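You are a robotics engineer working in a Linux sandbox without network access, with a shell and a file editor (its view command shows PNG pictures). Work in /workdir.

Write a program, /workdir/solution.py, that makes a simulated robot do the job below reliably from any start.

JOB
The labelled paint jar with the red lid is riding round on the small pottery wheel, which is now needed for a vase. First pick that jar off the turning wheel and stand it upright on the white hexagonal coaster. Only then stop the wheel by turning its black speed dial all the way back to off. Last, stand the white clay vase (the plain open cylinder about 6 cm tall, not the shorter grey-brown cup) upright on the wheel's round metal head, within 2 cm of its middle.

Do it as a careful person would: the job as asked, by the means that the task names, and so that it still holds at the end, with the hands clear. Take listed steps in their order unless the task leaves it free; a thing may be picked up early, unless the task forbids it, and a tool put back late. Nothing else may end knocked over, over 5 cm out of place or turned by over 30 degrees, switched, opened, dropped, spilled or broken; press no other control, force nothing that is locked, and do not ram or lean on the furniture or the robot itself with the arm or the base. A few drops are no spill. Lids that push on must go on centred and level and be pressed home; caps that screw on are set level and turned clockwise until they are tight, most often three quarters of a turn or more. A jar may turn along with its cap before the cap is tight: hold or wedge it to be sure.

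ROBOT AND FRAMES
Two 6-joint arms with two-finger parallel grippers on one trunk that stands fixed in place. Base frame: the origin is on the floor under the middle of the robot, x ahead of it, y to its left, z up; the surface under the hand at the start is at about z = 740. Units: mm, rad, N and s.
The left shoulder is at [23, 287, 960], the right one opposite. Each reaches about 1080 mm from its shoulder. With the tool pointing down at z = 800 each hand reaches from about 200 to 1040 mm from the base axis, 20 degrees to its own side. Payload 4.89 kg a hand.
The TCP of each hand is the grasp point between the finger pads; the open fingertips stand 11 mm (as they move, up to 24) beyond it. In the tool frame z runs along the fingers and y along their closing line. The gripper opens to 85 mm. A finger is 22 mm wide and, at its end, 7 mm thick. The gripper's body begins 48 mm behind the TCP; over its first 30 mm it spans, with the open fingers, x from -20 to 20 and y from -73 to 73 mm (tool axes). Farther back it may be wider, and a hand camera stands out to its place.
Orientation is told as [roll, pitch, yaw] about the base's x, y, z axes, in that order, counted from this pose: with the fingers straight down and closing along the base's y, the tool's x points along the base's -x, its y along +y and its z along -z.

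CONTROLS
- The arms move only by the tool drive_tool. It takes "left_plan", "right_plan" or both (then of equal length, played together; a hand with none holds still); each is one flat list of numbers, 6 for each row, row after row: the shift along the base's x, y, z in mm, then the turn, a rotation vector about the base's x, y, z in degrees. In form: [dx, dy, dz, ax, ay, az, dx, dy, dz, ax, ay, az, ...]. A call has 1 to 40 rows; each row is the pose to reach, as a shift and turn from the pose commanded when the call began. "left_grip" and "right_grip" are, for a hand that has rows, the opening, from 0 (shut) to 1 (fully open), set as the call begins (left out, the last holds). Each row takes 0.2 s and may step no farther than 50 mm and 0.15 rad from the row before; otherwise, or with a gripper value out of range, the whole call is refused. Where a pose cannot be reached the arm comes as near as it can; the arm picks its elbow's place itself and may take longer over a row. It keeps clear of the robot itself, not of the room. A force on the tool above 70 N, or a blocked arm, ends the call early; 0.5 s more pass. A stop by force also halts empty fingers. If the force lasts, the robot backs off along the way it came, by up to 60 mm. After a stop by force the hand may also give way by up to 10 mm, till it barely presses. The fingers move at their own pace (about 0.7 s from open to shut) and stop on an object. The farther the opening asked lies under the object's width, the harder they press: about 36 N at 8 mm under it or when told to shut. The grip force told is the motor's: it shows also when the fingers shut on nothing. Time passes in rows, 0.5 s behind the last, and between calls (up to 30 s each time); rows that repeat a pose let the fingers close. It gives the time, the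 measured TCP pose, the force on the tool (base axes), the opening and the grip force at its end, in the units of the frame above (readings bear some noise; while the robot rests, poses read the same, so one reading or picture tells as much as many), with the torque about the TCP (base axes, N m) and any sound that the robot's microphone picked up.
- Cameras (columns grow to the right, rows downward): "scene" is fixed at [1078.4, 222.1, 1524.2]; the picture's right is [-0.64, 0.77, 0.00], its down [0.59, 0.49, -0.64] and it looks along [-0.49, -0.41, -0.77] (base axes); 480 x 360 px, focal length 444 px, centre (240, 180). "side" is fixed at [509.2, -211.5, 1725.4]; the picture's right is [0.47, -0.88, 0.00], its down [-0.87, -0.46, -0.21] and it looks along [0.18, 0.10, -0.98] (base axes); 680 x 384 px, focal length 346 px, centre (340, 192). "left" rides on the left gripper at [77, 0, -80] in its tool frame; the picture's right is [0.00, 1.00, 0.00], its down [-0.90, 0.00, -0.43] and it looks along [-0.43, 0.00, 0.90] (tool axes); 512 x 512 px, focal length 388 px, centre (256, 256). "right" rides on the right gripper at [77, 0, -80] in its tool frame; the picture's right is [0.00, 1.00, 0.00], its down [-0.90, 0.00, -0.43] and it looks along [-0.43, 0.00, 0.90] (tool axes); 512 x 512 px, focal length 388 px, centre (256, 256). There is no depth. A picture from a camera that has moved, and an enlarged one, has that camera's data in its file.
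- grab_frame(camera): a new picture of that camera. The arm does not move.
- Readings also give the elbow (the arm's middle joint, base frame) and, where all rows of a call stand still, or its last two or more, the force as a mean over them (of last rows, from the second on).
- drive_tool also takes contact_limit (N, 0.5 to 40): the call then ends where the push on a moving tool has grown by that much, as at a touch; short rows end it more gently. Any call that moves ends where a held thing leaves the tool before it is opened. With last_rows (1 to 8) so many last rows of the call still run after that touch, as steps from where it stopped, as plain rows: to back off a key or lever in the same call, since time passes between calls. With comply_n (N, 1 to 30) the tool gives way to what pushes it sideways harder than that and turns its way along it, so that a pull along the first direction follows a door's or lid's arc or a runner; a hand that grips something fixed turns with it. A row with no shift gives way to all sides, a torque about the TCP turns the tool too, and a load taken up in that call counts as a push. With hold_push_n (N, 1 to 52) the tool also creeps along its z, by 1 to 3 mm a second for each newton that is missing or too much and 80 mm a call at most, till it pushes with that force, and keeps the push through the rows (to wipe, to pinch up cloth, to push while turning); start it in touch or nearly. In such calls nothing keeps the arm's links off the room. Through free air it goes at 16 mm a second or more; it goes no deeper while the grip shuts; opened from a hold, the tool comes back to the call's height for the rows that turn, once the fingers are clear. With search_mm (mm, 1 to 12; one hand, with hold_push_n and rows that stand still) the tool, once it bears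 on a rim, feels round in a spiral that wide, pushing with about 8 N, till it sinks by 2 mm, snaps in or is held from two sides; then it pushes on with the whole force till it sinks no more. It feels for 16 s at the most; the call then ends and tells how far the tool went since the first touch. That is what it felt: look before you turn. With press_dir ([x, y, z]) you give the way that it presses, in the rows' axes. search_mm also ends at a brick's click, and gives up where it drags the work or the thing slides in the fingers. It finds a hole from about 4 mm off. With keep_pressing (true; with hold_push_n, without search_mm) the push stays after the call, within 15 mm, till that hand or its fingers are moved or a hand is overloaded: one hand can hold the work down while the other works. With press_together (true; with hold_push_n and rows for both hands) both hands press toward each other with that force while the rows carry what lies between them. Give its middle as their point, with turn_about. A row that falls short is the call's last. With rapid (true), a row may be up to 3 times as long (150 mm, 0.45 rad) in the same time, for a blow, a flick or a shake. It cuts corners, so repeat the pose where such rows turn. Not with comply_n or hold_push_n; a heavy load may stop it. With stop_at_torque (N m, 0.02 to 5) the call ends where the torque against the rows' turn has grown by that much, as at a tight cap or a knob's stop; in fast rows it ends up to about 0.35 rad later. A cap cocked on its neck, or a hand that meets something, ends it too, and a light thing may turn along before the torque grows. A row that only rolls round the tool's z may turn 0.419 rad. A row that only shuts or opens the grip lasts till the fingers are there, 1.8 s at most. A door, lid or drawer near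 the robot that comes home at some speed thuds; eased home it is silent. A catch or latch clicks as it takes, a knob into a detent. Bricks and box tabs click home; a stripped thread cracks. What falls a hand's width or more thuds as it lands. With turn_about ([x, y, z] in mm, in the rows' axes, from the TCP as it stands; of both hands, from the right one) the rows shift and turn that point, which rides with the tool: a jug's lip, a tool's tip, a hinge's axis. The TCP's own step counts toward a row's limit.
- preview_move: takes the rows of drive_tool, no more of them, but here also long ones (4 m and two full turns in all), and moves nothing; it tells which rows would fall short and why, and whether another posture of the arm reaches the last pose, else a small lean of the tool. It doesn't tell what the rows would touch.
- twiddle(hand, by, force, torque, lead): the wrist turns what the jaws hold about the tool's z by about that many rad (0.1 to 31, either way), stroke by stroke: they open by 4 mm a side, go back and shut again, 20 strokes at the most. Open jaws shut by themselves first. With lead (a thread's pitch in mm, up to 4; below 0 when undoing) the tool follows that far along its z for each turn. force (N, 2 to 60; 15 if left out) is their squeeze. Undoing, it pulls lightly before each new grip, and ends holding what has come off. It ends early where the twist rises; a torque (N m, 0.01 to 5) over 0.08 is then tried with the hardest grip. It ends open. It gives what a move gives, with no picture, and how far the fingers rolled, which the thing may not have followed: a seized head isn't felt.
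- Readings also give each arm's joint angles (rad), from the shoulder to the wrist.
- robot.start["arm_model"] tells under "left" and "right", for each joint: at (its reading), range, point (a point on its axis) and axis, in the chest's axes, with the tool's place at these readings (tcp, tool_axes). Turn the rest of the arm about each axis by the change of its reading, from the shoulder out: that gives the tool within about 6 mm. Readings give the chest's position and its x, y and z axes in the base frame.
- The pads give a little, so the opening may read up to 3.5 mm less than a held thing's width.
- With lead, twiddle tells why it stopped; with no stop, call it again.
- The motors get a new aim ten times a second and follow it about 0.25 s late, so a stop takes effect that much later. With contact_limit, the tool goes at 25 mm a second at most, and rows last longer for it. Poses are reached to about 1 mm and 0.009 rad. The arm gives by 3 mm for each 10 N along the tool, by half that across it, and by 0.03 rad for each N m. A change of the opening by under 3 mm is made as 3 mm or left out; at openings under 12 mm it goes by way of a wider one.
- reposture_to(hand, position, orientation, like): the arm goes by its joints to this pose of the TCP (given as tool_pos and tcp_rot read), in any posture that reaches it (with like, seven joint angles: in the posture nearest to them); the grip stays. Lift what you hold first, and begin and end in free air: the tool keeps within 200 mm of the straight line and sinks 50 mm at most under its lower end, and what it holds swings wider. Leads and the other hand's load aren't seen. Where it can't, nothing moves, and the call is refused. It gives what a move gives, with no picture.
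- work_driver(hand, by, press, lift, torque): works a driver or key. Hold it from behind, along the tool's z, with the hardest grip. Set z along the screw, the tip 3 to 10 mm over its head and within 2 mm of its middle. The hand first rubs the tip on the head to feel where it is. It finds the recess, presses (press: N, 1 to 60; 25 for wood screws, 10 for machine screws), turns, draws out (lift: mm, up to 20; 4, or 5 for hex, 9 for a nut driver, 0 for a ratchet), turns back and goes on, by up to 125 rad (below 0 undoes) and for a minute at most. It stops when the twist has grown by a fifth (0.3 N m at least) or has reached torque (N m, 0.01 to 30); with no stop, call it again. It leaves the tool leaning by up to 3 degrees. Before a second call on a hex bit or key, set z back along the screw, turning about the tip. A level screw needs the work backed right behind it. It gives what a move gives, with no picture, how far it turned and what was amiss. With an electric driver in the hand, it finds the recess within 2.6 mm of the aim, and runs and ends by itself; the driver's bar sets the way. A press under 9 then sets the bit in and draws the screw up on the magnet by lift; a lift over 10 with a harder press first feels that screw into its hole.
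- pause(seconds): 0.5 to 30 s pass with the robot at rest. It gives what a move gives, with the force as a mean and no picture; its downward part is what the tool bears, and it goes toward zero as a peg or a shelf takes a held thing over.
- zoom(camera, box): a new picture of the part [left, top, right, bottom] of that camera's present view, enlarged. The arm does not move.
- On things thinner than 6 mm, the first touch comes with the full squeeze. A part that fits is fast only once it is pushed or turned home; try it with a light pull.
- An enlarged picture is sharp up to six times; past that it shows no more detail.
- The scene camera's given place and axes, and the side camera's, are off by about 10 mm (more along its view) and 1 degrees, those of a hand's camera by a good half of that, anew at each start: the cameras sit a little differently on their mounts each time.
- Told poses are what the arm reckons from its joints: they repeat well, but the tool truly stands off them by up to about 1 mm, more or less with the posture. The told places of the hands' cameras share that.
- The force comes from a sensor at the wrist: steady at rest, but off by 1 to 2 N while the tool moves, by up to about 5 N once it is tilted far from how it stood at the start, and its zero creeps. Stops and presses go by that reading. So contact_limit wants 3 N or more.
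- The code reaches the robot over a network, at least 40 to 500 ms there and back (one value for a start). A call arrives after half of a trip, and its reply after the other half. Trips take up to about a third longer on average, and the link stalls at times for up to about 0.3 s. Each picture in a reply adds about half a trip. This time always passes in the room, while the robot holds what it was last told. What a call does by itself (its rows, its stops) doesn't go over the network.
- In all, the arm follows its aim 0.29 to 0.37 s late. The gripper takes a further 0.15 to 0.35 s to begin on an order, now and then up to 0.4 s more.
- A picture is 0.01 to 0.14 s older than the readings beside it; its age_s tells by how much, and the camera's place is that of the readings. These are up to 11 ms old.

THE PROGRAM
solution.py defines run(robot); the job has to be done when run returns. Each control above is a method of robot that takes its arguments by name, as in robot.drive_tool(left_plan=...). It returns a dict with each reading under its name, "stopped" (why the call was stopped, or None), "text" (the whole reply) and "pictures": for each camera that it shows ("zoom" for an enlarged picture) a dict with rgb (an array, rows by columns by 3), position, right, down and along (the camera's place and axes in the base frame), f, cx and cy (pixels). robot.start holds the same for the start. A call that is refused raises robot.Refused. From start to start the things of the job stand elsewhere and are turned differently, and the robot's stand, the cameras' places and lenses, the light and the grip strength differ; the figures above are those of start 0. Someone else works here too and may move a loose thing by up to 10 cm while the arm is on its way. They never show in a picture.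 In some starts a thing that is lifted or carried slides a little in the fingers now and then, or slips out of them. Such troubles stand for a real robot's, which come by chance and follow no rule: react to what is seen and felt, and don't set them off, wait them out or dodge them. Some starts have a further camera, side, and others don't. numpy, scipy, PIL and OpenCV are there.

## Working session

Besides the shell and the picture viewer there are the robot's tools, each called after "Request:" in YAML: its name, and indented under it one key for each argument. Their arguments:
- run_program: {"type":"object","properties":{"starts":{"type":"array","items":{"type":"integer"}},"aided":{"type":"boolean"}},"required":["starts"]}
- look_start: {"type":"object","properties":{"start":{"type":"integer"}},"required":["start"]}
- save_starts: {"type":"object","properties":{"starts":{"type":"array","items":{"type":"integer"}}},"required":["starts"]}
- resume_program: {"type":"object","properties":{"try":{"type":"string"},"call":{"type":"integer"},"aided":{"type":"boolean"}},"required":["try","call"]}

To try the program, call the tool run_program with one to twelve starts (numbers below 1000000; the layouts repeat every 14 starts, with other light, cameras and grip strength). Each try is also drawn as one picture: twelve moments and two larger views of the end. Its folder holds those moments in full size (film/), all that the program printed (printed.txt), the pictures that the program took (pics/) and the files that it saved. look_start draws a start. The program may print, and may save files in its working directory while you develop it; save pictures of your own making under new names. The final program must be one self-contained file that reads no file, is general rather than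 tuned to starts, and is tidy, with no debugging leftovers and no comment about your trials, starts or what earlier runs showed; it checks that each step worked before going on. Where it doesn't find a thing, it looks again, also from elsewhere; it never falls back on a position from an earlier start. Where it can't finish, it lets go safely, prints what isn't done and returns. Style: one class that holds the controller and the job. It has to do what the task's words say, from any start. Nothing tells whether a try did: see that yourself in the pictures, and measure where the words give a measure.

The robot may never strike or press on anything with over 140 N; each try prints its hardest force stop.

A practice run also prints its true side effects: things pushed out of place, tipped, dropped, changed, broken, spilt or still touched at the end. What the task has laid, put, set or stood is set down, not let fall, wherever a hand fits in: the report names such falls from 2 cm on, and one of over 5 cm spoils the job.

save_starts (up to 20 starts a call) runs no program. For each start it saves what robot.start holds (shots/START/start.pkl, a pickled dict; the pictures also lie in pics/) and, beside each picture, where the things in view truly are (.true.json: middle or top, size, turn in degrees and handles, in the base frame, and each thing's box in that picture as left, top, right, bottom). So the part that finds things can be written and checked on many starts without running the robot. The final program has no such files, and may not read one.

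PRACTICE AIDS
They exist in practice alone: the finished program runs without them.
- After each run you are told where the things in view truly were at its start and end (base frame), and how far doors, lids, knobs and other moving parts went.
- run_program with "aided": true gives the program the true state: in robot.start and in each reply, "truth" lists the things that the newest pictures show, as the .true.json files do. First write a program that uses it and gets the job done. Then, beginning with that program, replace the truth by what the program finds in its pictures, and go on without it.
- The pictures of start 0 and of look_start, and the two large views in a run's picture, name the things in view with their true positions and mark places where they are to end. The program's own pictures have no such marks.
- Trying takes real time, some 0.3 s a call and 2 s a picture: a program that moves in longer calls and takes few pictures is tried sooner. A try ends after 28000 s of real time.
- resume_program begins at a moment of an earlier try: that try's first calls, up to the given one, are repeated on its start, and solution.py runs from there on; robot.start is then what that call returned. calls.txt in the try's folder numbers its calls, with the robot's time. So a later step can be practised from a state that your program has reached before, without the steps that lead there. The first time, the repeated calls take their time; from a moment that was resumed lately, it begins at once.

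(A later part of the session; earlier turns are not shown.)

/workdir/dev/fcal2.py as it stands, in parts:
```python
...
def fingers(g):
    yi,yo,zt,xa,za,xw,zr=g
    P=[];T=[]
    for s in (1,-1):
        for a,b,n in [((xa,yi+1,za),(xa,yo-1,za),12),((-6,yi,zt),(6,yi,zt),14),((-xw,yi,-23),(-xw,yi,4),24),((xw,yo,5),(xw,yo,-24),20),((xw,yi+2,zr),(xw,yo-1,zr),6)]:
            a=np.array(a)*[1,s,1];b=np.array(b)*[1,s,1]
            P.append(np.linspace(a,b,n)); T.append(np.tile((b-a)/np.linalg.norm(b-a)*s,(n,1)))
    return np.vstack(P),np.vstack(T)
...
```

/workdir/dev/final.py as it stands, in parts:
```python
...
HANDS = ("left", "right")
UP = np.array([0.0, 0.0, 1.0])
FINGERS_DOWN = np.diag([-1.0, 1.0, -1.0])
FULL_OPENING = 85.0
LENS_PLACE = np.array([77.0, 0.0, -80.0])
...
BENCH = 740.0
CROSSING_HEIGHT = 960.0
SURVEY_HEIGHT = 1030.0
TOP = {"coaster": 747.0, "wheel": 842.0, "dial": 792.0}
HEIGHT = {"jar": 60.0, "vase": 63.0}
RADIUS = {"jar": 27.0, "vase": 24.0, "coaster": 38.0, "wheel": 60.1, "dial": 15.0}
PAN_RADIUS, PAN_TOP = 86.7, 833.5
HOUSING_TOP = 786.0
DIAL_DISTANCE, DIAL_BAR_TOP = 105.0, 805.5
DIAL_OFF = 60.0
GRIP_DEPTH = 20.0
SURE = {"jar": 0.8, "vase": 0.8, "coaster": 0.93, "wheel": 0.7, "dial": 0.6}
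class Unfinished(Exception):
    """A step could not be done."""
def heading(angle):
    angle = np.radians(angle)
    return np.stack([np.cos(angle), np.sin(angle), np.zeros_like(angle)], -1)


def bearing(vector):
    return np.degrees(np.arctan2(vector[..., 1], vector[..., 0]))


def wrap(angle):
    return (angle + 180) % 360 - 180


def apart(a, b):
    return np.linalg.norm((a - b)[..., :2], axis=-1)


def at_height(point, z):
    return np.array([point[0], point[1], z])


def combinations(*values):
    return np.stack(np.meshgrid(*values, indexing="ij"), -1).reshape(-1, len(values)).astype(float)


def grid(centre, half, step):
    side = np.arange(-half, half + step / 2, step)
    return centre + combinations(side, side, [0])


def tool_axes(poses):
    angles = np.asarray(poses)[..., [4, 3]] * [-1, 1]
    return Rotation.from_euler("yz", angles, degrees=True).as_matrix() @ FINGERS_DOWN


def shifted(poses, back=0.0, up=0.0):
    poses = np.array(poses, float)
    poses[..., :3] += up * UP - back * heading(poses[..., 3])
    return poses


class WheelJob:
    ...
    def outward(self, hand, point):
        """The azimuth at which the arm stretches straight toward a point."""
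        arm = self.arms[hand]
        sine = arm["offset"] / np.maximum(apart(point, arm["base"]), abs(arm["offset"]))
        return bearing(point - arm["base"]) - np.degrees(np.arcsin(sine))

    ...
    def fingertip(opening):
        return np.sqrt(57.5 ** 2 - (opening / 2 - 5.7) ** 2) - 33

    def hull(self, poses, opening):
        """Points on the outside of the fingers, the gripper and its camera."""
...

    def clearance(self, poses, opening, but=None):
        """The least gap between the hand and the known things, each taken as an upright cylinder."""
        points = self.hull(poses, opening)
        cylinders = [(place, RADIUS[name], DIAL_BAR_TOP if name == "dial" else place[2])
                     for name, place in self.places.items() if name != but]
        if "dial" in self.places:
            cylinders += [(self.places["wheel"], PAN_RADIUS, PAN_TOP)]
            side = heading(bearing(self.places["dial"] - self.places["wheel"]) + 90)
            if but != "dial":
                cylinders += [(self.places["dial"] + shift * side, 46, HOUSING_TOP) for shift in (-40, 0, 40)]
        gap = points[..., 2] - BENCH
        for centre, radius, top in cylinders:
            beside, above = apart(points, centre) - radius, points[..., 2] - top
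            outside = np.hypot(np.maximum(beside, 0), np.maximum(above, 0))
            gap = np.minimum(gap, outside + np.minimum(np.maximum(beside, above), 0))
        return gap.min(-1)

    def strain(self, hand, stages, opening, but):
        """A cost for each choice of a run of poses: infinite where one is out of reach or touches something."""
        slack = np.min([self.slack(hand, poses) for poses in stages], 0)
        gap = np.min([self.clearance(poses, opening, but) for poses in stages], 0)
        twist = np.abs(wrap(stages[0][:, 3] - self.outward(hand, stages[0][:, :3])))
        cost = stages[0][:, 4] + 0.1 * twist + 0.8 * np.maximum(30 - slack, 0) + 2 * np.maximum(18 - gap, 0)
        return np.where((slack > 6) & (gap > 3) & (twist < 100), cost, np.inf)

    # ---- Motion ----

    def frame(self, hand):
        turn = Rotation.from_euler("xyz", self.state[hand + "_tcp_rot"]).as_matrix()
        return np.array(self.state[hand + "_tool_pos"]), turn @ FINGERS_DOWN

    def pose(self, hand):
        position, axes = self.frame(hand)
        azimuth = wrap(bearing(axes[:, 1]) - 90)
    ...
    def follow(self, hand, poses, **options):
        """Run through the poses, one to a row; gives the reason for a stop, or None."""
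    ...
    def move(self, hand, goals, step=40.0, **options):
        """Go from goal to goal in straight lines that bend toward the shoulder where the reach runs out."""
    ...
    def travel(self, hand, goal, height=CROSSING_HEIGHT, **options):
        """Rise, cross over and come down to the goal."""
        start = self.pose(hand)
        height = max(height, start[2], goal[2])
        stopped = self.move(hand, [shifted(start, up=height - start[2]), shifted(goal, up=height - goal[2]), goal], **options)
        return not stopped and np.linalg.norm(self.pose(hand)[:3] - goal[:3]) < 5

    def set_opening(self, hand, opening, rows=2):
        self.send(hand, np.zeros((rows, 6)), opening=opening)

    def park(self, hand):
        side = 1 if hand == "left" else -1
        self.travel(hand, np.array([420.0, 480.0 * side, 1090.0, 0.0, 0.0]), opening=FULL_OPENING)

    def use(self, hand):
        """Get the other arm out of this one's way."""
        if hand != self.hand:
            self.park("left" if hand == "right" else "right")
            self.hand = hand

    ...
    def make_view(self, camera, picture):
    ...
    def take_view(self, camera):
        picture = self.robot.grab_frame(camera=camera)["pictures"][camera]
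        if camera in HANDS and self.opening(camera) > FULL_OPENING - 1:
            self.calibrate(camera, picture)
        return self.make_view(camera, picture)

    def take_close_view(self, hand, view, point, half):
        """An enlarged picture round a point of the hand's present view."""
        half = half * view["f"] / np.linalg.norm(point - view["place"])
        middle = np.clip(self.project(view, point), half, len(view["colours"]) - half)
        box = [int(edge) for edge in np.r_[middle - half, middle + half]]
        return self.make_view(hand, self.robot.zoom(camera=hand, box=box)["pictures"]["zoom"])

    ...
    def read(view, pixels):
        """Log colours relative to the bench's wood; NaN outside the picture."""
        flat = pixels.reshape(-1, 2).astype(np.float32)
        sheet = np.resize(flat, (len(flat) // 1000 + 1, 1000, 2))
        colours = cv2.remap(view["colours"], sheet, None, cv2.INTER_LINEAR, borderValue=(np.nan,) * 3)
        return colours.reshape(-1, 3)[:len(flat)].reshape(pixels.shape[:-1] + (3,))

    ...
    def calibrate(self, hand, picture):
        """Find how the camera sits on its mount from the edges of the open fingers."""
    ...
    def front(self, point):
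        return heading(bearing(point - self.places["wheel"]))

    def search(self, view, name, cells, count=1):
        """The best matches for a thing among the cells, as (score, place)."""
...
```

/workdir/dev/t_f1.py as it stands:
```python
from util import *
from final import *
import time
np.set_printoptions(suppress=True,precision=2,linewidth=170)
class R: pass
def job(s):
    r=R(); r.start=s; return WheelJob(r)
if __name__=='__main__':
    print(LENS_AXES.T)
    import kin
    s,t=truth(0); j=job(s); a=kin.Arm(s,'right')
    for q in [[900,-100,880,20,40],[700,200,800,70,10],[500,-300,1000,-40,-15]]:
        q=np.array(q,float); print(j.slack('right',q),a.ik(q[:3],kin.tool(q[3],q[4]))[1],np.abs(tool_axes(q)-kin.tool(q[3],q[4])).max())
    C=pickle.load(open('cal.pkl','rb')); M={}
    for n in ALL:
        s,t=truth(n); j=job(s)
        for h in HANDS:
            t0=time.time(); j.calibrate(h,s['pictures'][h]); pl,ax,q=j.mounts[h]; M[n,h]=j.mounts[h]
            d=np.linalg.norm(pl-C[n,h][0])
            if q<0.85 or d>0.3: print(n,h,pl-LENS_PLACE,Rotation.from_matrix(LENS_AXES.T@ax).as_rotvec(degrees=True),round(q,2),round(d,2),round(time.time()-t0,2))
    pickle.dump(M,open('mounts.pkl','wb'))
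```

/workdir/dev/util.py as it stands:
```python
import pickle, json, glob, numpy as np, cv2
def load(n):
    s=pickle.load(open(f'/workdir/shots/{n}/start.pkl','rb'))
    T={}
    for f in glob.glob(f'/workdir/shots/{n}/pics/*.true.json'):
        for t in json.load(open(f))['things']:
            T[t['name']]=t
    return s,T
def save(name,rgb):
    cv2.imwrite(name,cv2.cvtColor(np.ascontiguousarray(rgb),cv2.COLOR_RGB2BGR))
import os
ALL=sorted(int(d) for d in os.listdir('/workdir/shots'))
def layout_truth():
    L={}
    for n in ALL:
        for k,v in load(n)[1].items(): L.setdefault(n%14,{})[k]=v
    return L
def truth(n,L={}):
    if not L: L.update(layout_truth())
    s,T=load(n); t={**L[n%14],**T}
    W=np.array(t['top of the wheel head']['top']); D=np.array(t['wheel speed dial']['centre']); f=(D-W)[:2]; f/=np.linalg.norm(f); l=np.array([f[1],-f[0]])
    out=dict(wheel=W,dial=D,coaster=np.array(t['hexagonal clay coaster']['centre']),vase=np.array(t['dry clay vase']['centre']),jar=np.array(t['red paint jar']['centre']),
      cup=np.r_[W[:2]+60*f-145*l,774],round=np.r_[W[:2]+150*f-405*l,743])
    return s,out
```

View /workdir/dev/m.png

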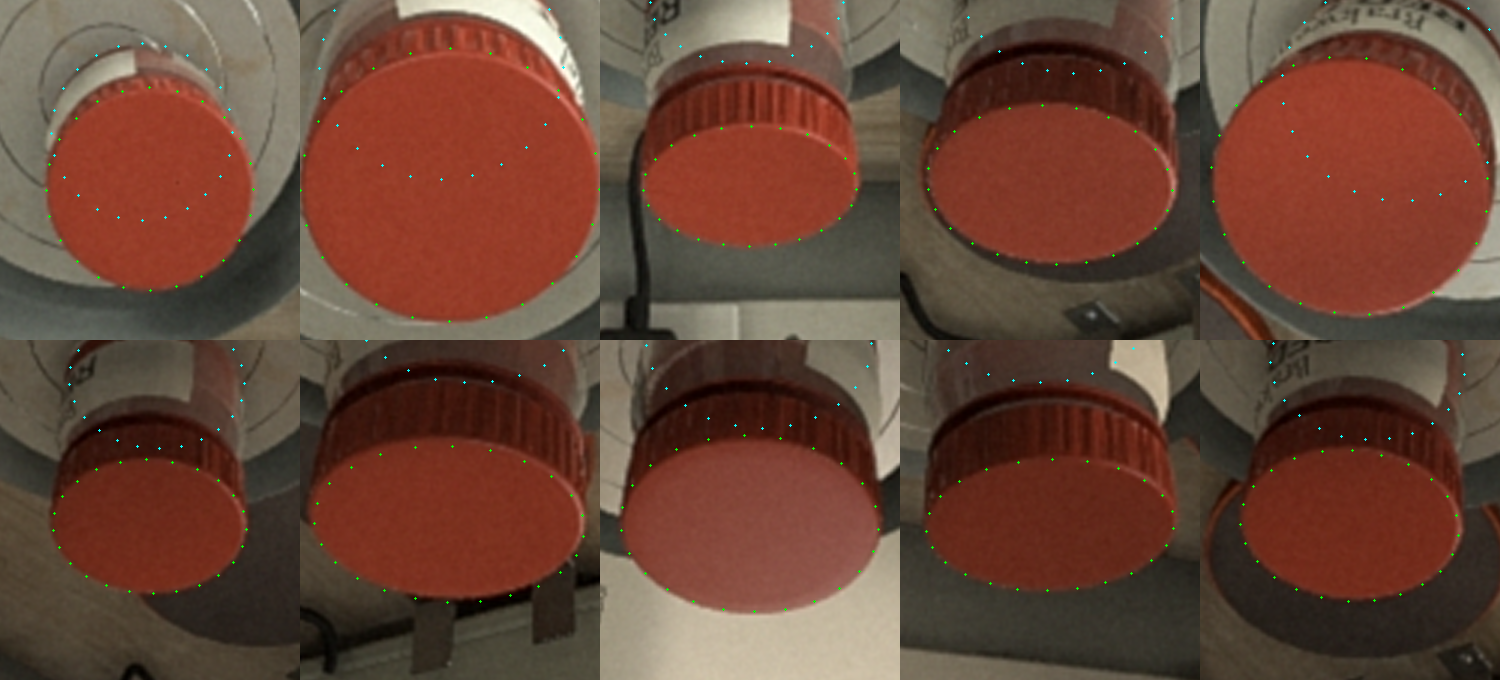

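```bash
cd /workdir/dev; cat > t_f4.py <<'E'
from t_f1 import *
D=[]
for n in [2,5,10,4]:
    log,st=pickle.load(open(f'/workdir/runs/003_start{n}/log.pkl','rb'))
    s,t=truth(n); j=job(st)
    for h in HANDS: j.calibrate(h,st['pictures'][h])
    for o in [o for o in log if 'pose' in o][:10]:
        h=o['hand']; j.frame=lambda hand: o['pose']; v=j.make_view(h,o['pictures'][h])
        (sw,W),=j.search(v,'wheel',grid(t['wheel'],30,3))
        D.append([apart(j.search(v,'jar',grid(at_height(W,z),40,3))[0][1],W) for z in (902,903,904,905,906,907)])
D=np.array(D); print(D.mean(0),D.std(0)); print(D[:,3])
E
python t_f4.py
```

```text
[16.51 16.28 16.08 15.91 15.78 15.73] [2.64 1.95 1.31 0.85 0.88 1.35]
[15.32 16.3  15.38 15.24 16.05 15.57 16.03 16.22 14.6  15.23 14.82 16.8  16.3  16.44 15.61 16.12 15.97 14.77 15.12 16.5  15.88 16.16 16.26 15.97 16.47 16.24 15.6  17.
 18.87 15.43 14.21 17.29 15.38 15.92]
```

```bash
cd /workdir/dev; python - <<'E'
s=open('final.py').read()
s=s.replace('HEIGHT = {"jar": 60.0, "vase": 63.0}','HEIGHT = {"jar": 63.4, "vase": 63.0}')
s=s.replace('GRIP_DEPTH = 20.0','GRIP_DEPTH = 23.0\nCARRY_HEIGHT = 910.0\nTRIES = 5')
a=s.index('    def clearance('); b=s.index('    # ---- Motion')
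s=s[:a]+'''    def gaps(self, poses, opening, but):
        """The gaps between the hand and the bench and each known thing, taken as an upright cylinder or cone."""
        points = self.hull(poses, opening)
        shapes = [(place, RADIUS[name], DIAL_BAR_TOP if name == "dial" else place[2], 0)
                  for name, place in self.places.items() if name != but]
        if "dial" in self.places:
            wheel, dial = self.places["wheel"], self.places["dial"]
            shapes += [(wheel, PAN_RADIUS, PAN_TOP, 0.3)]
            shapes += [(dial + shift * np.cross(self.front(dial), UP), 46, HOUSING_TOP, 0) for shift in (-40, 0, 40)]
        gaps = [points[..., 2] - BENCH]
        for centre, radius, top, flare in shapes:
            above = points[..., 2] - top
            beside = apart(points, centre) - radius - flare * np.minimum(above, 0)
            outside = np.hypot(np.maximum(beside, 0), np.maximum(above, 0))
            gaps.append(outside + np.minimum(np.maximum(beside, above), 0))
        return np.min(gaps, -1)

    def strain(self, hand, stages, opening, but):
        """A cost for each choice of a run of poses: infinite where one is out of reach or touches something."""
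        slack = np.min([self.slack(hand, poses) for poses in stages], 0)
        gaps = np.min([self.gaps(poses, opening, but) for poses in stages], 0)
        twist = np.abs(wrap(stages[0][:, 3] - self.outward(hand, stages[0][:, :3])))
        cost = stages[0][:, 4] + 0.15 * twist + 0.04 * np.maximum(35 - slack, 0) ** 2
        cost += 0.3 * (np.maximum(20 - gaps, 0) ** 2).sum(0) + (0 if hand == self.hand else 5)
        return np.where((slack > 6) & (gaps.min(0) > 1) & (twist < 100), cost, np.inf)

'''+s[b:]
s+='''
    # ---- Finding things ----

    def viewpoint(self, hand, point, height, azimuth=None, least_slant=5):
        """A pose at this height that looks at the point as steeply as the arm's reach allows, and its cost."""
        aim = 8 if self.held else 18
        tilts = [self.pose(hand)[4]] if self.held else np.arange(least_slant - aim, 50, 3)
        azimuth = self.outward(hand, point) if azimuth is None else azimuth
        poses = combinations([0], [0], [0], azimuth + np.arange(-50, 51, 10), tilts)
        axes = tool_axes(poses)
        lens, sight = axes @ LENS_PLACE, axes @ [-np.sin(np.radians(aim)), 0, np.cos(np.radians(aim))]
        poses[:, :3] = point - lens - sight * ((point[2] - height - lens[:, 2]) / sight[:, 2])[:, None]
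        cost = poses[:, 4] + 0.4 * np.abs(poses[:, 3] - azimuth) + (0 if hand == self.hand else 15)
        cost[(self.slack(hand, poses) < 15) | (np.abs(poses[:, 3] - self.outward(hand, point)) > 100)] = np.inf
        return cost.min(), hand, poses[cost.argmin()]

    def look_at(self, point, height, **wishes):
        """Aim a hand's camera at the point; gives its view, or None if no hand gets there."""
        hands = [self.hand] if self.held else HANDS
        cost, hand, pose = min((self.viewpoint(hand, point, height, **wishes) for hand in hands), key=lambda v: v[0])
        if np.isinf(cost):
            return None
        self.use(hand)
        self.travel(hand, pose, CARRY_HEIGHT if self.held else CROSSING_HEIGHT, opening=None if self.held else FULL_OPENING)
        self.state = self.robot.pause(seconds=0.5)
        return self.take_view(hand)

    def spot(self, view, name, point, half=130):
        """Where the view clearly shows the thing near the point and at its level, or None."""
        score, place = self.search(view, name, grid(point, half, 3.0))[0]
        return place if score > SURE[name] else None

    def hints(self, name, level):
        """Rough places for a thing from the fixed cameras, best first."""
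        hints = []
        for camera in self.wood:
            if camera not in HANDS:
                cells = grid(np.array([700.0, 100.0, level]), 700, 3.0)
                hints += self.search(self.take_view(camera), name, cells, count=3)
        places = []
        for score, place in sorted(hints, key=lambda hint: -hint[0]):
            if score > 0.45 and all(apart(place, other) > 60 for other in places):
                places.append(place)
        return places[:4]

    def where_to_look(self, name, level):
        """The last known place, then the fixed cameras' hints, then the whole bench piece by piece."""
        if name in self.places:
            yield at_height(self.places[name], level), 130
        if name == "wheel":
            yield from ((at_height(lid, level), 130) for lid in self.hints("jar", level + HEIGHT["jar"]))
        else:
            yield from ((place, 130) for place in self.hints(name, level))
        for x, ys in ((500, range(-500, 751, 250)), (730, range(750, -501, -250)), (960, range(-500, 751, 250))):
            yield from ((np.array([x, y, level]), 220) for y in ys)

    def find(self, name, level):
        """Look for a thing from high up until a hand's camera shows it."""
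        for point, half in self.where_to_look(name, level):
            view = self.look_at(point, SURVEY_HEIGHT)
            place = self.spot(view, name, point, half) if view else None
            if place is not None:
                self.places[name] = place
                return place
        raise Unfinished(f"the {name} was not found")

    def locate(self, name, level):
        """Measure a thing's place from close by; search for it if it is not where it was."""
        for _ in range(3):
            if name in self.places:
                expected = at_height(self.places[name], level)
                view = self.look_at(expected, max(level + 110, CARRY_HEIGHT))
                place = self.spot(view, name, expected) if view else None
                if place is not None:
                    self.places[name] = place
                    if apart(place, expected) < 30:
                        return place
                    continue
            self.find(name, level)
        raise Unfinished(f"the {name} could not be measured")

    def read_dial(self):
        """Measure the dial's place; gives how far it has to turn, anticlockwise from above, to be off."""
        wheel = self.places["wheel"]
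        known = self.places.get("dial")
        toward = bearing(wheel - known) if known is not None else 0.5 * sum(self.outward(hand, wheel) for hand in HANDS)
        for swing in (0, -35, 35, -70, 70):
            point = known if known is not None else at_height(wheel - 60 * heading(toward + swing), TOP["dial"])
            view = self.look_at(point, CROSSING_HEIGHT + 20, azimuth=toward + swing, least_slant=25)
            if view is None:
                continue
            cells = grid(at_height(wheel, TOP["dial"]), 120, 2.0)
            score, dial = self.search(view, "dial", cells[np.abs(apart(cells, wheel) - DIAL_DISTANCE) < 8])[0]
            if score > SURE["dial"]:
                close = self.take_close_view(self.hand, view, dial, 40)
                dial = self.search(close, "dial", grid(dial, 4, 1.0))[0][1]
                angle, clarity = self.pointer_angle(close, dial)
                if clarity > 0.3:
                    self.places["dial"] = dial
                    return wrap(bearing(wheel - dial) + DIAL_OFF - angle)
        raise Unfinished("the dial was not found")

    # ---- Picking up and setting down ----

    def grip_choices(self, hand, name, place, tilt):
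        """The best pose with this tilt to hold a thing whose top is at the place, and its cost."""
        azimuths = self.outward(hand, place) + np.arange(-90, 91, 5)
        poses = combinations([place[0]], [place[1]], [place[2] - GRIP_DEPTH], azimuths, [tilt])
        stages = [poses, shifted(poses, up=25), shifted(poses, back=40), shifted(poses, back=40, up=55)]
        cost = self.strain(hand, stages, FULL_OPENING, but=name)
        return cost.min(), poses[cost.argmin()]

    def plan_transfer(self, name, source, target):
        """The hand and the pose to take a thing in so that it can be set down at the target, or None."""
        best, plan = np.inf, None
        for hand in HANDS:
            for tilt in np.arange(0, 56, 2.5):
                (taking, pose), (setting, _) = (self.grip_choices(hand, name, place, tilt) for place in (source, target))
                if taking + setting < best:
                    best, plan = taking + setting, (hand, pose)
        return plan

    def holds(self, name):
        return abs(self.opening(self.hand) - 2 * RADIUS[name]) < 8 and self.state[self.hand + "_grip_force"] > 5

    def back_off(self):
        self.held = None
        self.set_opening(self.hand, FULL_OPENING)
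        self.move(self.hand, [shifted(self.pose(self.hand), back=25, up=60)], step=25)

    def pick(self, name, hand, pose, circling):
        """Grip and lift a thing; one that circles is first nudged onto the wheel's axis by the closing fingers."""
        self.use(hand)
        self.travel(hand, shifted(pose, back=40, up=55), opening=FULL_OPENING)
        way = [shifted(pose, back=40), pose] if circling else [shifted(pose, back=10, up=25), pose]
        if self.move(hand, way, step=5, contact_limit=8):
            self.back_off()
            return False
        if circling:
            for opening in np.arange(FULL_OPENING - 4, 2 * RADIUS[name] + 2, -4):
                self.set_opening(hand, opening, rows=3)
        self.set_opening(hand, 2 * RADIUS[name] - 12, rows=3)
        if self.holds(name):
            self.held = name
            self.move(hand, [shifted(self.pose(hand), up=25)], step=10)
        if not self.holds(name):
            self.back_off()
            return False
        return True

    def set_down(self, name, place):
        """Lower the held thing until its foot touches, with its top at the place, and let go."""
        hand = self.hand
        cost, pose = self.grip_choices(hand, name, place, self.pose(hand)[4])
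        self.travel(hand, shifted(pose, up=25), CARRY_HEIGHT)
        if self.holds(name):
            self.move(hand, [shifted(pose, up=-12)], step=1.5, contact_limit=4)
        done = self.holds(name)
        self.places[name] = place
        self.set_opening(hand, 2 * RADIUS[name] + 8)
        self.back_off()
        return done

    # ---- The job ----

    def move_jar(self):
        wheel = self.locate("wheel", TOP["wheel"])
        self.places["jar"] = wheel + HEIGHT["jar"] * UP
        for _ in range(TRIES):
            target = self.places["coaster"] + HEIGHT["jar"] * UP
            hand, pose = self.plan_transfer("jar", self.places["jar"], target)
            if self.pick("jar", hand, pose, True):
                target = self.locate("coaster", TOP["coaster"]) + HEIGHT["jar"] * UP
                self.set_down("jar", target)
                self.locate("jar", target[2])
                return

    def dial_poses(self, azimuths, tilts):
        """Poses with the fingertips astride the tail of the dial's bar."""
        poses = combinations(*self.places["dial"][:, None], azimuths, tilts)
        axes = tool_axes(poses)
        poses[:, :3] += (3.5 - 11 * axes[:, 2, :1]) * UP - self.fingertip(8) * axes[..., 2]
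        return shifted(poses, back=5)

    def stop_wheel(self):
        for _ in range(TRIES):
            turn = self.read_dial()
            if turn < 2.5:
                return
            off = bearing(self.places["wheel"] - self.places["dial"]) + DIAL_OFF
            tilts = np.arange(25, 56, 2.5)
            stages = [self.dial_poses([azimuth], tilts) for azimuth in np.linspace(off - turn, off, 5)]
            costs = np.array([self.strain(hand, stages + [shifted(stages[0], back=30, up=40)], 12, "dial") for hand in HANDS])
            side, choice = np.unravel_index(costs.argmin(), costs.shape)
            hand, tilt, pose = HANDS[side], [tilts[choice]], stages[0][choice]
            self.use(hand)
            self.travel(hand, shifted(pose, back=30, up=40), opening=24)
            self.move(hand, [pose], step=4, contact_limit=6)
            self.set_opening(hand, 0, rows=3)
            self.follow(hand, self.dial_poses(np.arange(off - turn, off - 5, 4), tilt), stop_at_torque=0.3)
            self.follow(hand, self.dial_poses(np.arange(self.pose(hand)[3], off + 10, 1), tilt), stop_at_torque=0.1)
            self.set_opening(hand, 15)
            self.move(hand, [shifted(self.pose(hand), back=35, up=35)], step=10)

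    def move_vase(self):
        for _ in range(TRIES):
            source = self.locate("vase", BENCH + HEIGHT["vase"])
            target = self.places["wheel"] + HEIGHT["vase"] * UP
            hand, pose = self.plan_transfer("vase", source, target)
            if self.pick("vase", hand, pose, False):
                self.set_down("vase", target)
                self.locate("vase", target[2])
                return

    def run(self):
        for hand in HANDS:
            self.calibrate(hand, self.robot.start["pictures"][hand])
        self.find("vase", BENCH + HEIGHT["vase"])
        self.find("coaster", TOP["coaster"])
        self.find("wheel", TOP["wheel"])
        self.read_dial()
        self.move_jar()
        self.stop_wheel()
        self.move_vase()
        self.park(self.hand)


def run(robot):
    WheelJob(robot).run()
'''
open('final.py','w').write(s)
E
cat > tail.py <<'E'

# ================= dev wrapper =================
import pickle, time, traceback
np.set_printoptions(suppress=True, precision=1, linewidth=200)
NAMES={'jar':'red paint jar','vase':'dry clay vase','coaster':'hexagonal clay coaster','dial':'wheel speed dial','wheel':'top of the wheel head'}
class Spy:
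    def __init__(s,robot):
        s._r=robot; s.start=robot.start; s.Refused=robot.Refused; s.truth={}; s.n=0; s.note(robot.start)
    def note(s,o):
        for t in o.get('truth') or []:
            old=s.truth.get(t['name']); s.truth[t['name']]=t
            if old and t['name'] in NAMES.values() or old and 'centre' in t:
                a,b=(np.array(x.get('centre') or x.get('top')) for x in (old,t))
                if np.linalg.norm(a-b)>3 or abs(old.get('tilt',0)-t.get('tilt',0))>2 or abs(old.get('now',0)-t.get('now',0))>0.5:
                    print('      TRUTH',t['name'],b,'tilt',t.get('tilt'),'now',t.get('now'))
    def __getattr__(s,k):
        def call(**kw):
            o=getattr(s._r,k)(**kw); s.n+=1
            if k=='drive_tool':
                h='left' if 'left_plan' in kw else 'right'
                ex={a:round(b,2) for a,b in kw.items() if not a.endswith('plan')}
                R=Rotation.from_euler('xyz',o[h+'_tcp_rot']).as_matrix()@FINGERS_DOWN; az=wrap(bearing(R[:,1])-90); tl=np.degrees(np.arctan2(R[:,2]@heading(az),-R[2,2]))
                print(f"  #{s.n} t={o['time_s']:.1f} {h[0]} rows={len(kw[h+'_plan'])//6} {ex} ->",np.r_[o[h+'_tool_pos'],az,tl],'F',np.array(o[h+'_ft_force']),'T',[round(x,2) for x in o[h+'_torque']],'open',o[h+'_opening'],o[h+'_grip_force'],o['stopped'] or '',' '.join(l for l in o['text'].split('\n') if 'sound' in l.lower() or 'heard' in l.lower()))
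            else: print(f'  #{s.n}',k,kw)
            s.note(o); return o
        return call
class Dev(WheelJob):
    saved=[]
    def true(self,name):
        t=self.robot.truth.get(NAMES[name]); return None if t is None else np.array(t.get('centre') or t.get('top'))
    def make_view(self,camera,picture):
        v=super().make_view(camera,picture); v['id']=len(self.saved)
        self.saved.append(dict(camera=camera,jpg=cv2.imencode('.png',picture['rgb'])[1],wood=self.wood[camera],searches=[],n=self.robot.n,**{k:v[k] for k in('f','centre','place','axes')}))
        return v
    def search(self,view,name,cells,count=1):
        m=super().search(view,name,cells,max(count,2)); t=self.true(name)
        self.saved[view['id']]['searches'].append((name,cells.mean(0),np.ptp(cells[:,0])/2,m,t))
        print('    search',name,'z',round(cells[0,2]),[(round(float(a),2),None if b is None else b[:2].round(1).tolist()) for a,b in m],'err',None if t is None or m[0][1] is None else (m[0][1]-t)[:2])
        return m[:count]
    def pointer_angle(self,view,dial):
        a,c=super().pointer_angle(view,dial); print(f"    pointer to turn {wrap(bearing(self.places['wheel']-dial)+60-a):.1f} clarity {c:.2f}"); return a,c
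    def calibrate(self,hand,picture):
        q=self.mounts[hand][2]; super().calibrate(hand,picture)
        if q!=self.mounts[hand][2]: print('    mount',hand,self.mounts[hand][0]-LENS_PLACE,round(self.mounts[hand][2],2))
def traced(name):
    def f(self,*a,**k):
        print(name,*[x for x in a if not isinstance(x,dict)]); r=getattr(WheelJob,name)(self,*a,**k)
        if r is not None and not isinstance(r,dict): print('  =',name,r)
        return r
    setattr(Dev,name,f)
for _n in ['find','locate','read_dial','plan_transfer','pick','set_down','move_jar','stop_wheel','move_vase','park','free_spot','transfer','where_is']:
    if hasattr(WheelJob,_n): traced(_n)
def run(robot):
    j=Dev(Spy(robot))
    try: j.run()
    except Exception: print(traceback.format_exc())
    pickle.dump(j.saved,open('views.pkl','wb'))
E
cat > build.sh <<'E'
#!/bin/sh
cd /workdir/dev; if [ "$1" = final ]; then cp final.py ../solution.py; else cat final.py tail.py $1 > ../solution.py; fi; python -m py_compile ../solution.py && echo built; rm -rf ../__pycache__
E
chmod +x build.sh; ./build.sh
```

```text
built
```

Request:
run_program:
  starts: [2]
  aided: true

```text
start 2: the program ran to its end; ended at 252 s after 125 calls; force stops 0; side effects: red paint tipped; picture: runs/006_start2/film.png
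truly, at the start (base frame, mm): red paint jar middle [686.0, 586.0, 872.0], turned 159.0 degrees; hexagonal clay coaster middle [324.0, 312.0, 743.0], turned -161.0 degrees; wheel speed dial middle [595.0, 580.0, 794.0], turned to 60.0 degrees (shut 0.0, open 120.0); dry clay vase middle [489.0, 608.0, 771.0], turned -36.0 degrees; top of the wheel head top [700.0, 580.0, 842.0], turned 169.0 degrees; red paint jar lid middle [686.0, 586.0, 899.0], turned 159.0 degrees; lump of soft clay middle [570.0, 34.0, 766.0]; wheel head middle [700.0, 580.0, 838.0], turned to 2779.1 degrees (shut 0.0, open 180.0); clay roller middle [655.0, 30.0, 765.0], turned -90.0 degrees; canvas board middle [595.0, 30.0, 746.0], turned -90.0 degrees; damp clay tile middle [553.0, 425.0, 752.0], turned -90.0 degrees; damp clay cup middle [640.0, 435.0, 774.0], turned -90.0 degrees; mini pottery wheel middle [671.0, 580.0, 787.0], turned -90.0 degrees; round clay coaster middle [550.0, 175.0, 743.0], turned -90.0 degrees; kitchen scale tare button middle [534.0, 735.0, 759.0], slid to -0.0 (shut 0.0, open 2.0); ware board middle [595.0, 355.0, 744.0], turned -90.0 degrees
truly, at the end (base frame, mm): red paint jar middle [615.0, 774.0, 785.0], turned 24.0 degrees; hexagonal clay coaster middle [324.0, 312.0, 743.0], turned -161.0 degrees; wheel speed dial middle [595.0, 580.0, 794.0], turned to 0.0 degrees (shut 0.0, open 120.0); dry clay vase middle [700.0, 580.0, 873.0], turned -36.0 degrees; top of the wheel head top [700.0, 580.0, 842.0], turned 101.0 degrees; damp clay tile middle [553.0, 425.0, 752.0], turned -90.0 degrees; wheel head middle [700.0, 580.0, 838.0], turned to 66430.8 degrees (shut 0.0, open 180.0); damp clay cup middle [640.0, 435.0, 774.0], turned -90.0 degrees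; clay pinch bowl middle [617.0, -488.0, 751.0], turned -90.0 degrees; clay stopper middle [611.0, -527.0, 748.0], turned -90.0 degrees; clay chiminea middle [665.0, -415.0, 792.0], turned -106.0 degrees; ware board middle [595.0, 355.0, 744.0], turned -90.0 degrees; sanding sponge middle [593.0, -328.0, 753.0]; mini pottery wheel middle [671.0, 580.0, 787.0], turned -90.0 degrees; tall clay pot middle [672.0, -510.0, 761.0], turned -90.0 degrees; damp clay bowl middle [642.0, 350.0, 762.0], turned -90.0 degrees
truly, parts that move: wheel speed dial turns from 0 (shut) to 120 (open) degrees: 60 at the start, 0 to 60.4 on the way, 0 at the end; wheel head turns from 0 (shut) to 180 (open) degrees: 2779.1 at the start, 2779.1 to 66430.8 on the way, 66430.8 at the end; kitchen scale tare button slides from 0 (shut) to 2 (open) mm: -0 at the start, -0 to -0 on the way, -0 at the end; water sprayer trigger turns from 0 (shut) to 20 (open) degrees: -0 at the start, -0 to -0 on the way, -0 at the end; power knob turns from 0 (shut) to 70 (open) degrees: 0 at the start, 0 to 0 on the way, 0 at the end
 -0.1  0.5] T [0.01, -0.08, 0.01] open 84.6 0.1  
  #111 pause {'seconds': 0.5}
  #112 grab_frame {'camera': 'left'}
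    search vase z 803 [(1.0, [488.7, 678.6]), (0.69, [622.2, 764.4])] err [-0.3  0.6]
  = locate [488.7 678.6 803. ]
plan_transfer vase [488.7 678.6 803. ] [700.9 579.7 905. ]
  = plan_transfer ('left', array([488.7, 678.6, 780. ,  26.6,   0. ]))
pick vase left [488.7 678.6 780.   26.6   0. ] False
  #113 t=222.6 l rows=14 {'left_grip': 1.0} -> [452.5 660.8 834.7  26.6   0. ] F [-0.3 -0.1  0.5] T [0.0, -0.05, -0.01] open 84.6 0.1  
  #114 t=227.0 l rows=18 {'contact_limit': 8} -> [489.2 679.  779.7  26.6   0. ] F [-0.2  0.   0.4] T [-0.03, -0.03, -0.01] open 84.6 0.0  
  #115 t=229.3 l rows=3 {'left_grip': 0.42} -> [489.2 678.9 779.9  26.6   0. ] F [-0.4  0.1  0.4] T [-0.03, -0.04, -0.01] open 45.2 20.2  
  #116 t=231.1 l rows=5 {} -> [489.3 678.8 804.9  26.6   0. ] F [-0.2  0.2 -1.2] T [-0.03, -0.03, -0.01] open 45.2 20.2  
      TRUTH dry clay vase [488. 678. 796.] tilt 0 now None
  = pick True
set_down vase [700.9 579.7 905. ]
  #117 t=234.8 l rows=14 {} -> [700.5 579.7 907.   25.8  -0.1] F [-0.7  0.3 -0.4] T [-0.05, -0.1, 0.0] open 45.2 20.8  
      TRUTH dry clay vase [700. 580. 898.] tilt 0 now None
  #118 t=239.4 l rows=27 {'contact_limit': 4} -> [700.7 579.8 882.2  25.8   0. ] F [-0.6  0.1  1.1] T [-0.02, -0.11, 0.0] open 45.2 20.5 stopped in row 20 (left hand): the force on the tool changed by as much as was asked; the commanded pose now lies on the row's line, as far along as the tool got 
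      TRUTH dry clay vase [700. 580. 873.] tilt 0 now None
  #119 t=241.1 l rows=2 {'left_grip': 0.66} -> [700.7 579.8 882.2  25.8   0. ] F [-0.4  0.   0.7] T [-0.02, -0.06, 0.0] open 56.6 0.0  
  #120 t=242.9 l rows=2 {'left_grip': 1.0} -> [700.7 579.8 882.2  25.8   0. ] F [-0.5  0.1  0.7] T [-0.02, -0.06, 0.0] open 85.0 0.1  
  #121 t=244.8 l rows=5 {} -> [678.1 568.6 942.   25.8   0. ] F [ 0.   0.  -0.3] T [-0.01, 0.0, -0.02] open 85.0 0.1  
  = set_down True
locate vase 905.0
  #122 t=247.0 l rows=7 {'left_grip': 1.0} -> [ 735.6  596.5 1014.6   25.4  -12.7] F [-0.6  0.  -0.1] T [-0.02, -0.09, 0.01] open 85.0 0.1  
  #123 pause {'seconds': 0.5}
  #124 grab_frame {'camera': 'left'}
    search vase z 905 [(1.0, [699.6, 580.0]), (0.68, [737.9, 590.5])] err [-0.4  0. ]
  = locate [699.6 580.  905. ]
park left
  #125 t=252.3 l rows=14 {'left_grip': 1.0} -> [ 420.7  480.  1090.1    0.1   -0.1] F [ 0.2  0.4 -0.2] T [-0.06, 0.03, 0.0] open 85.0 0.1
```

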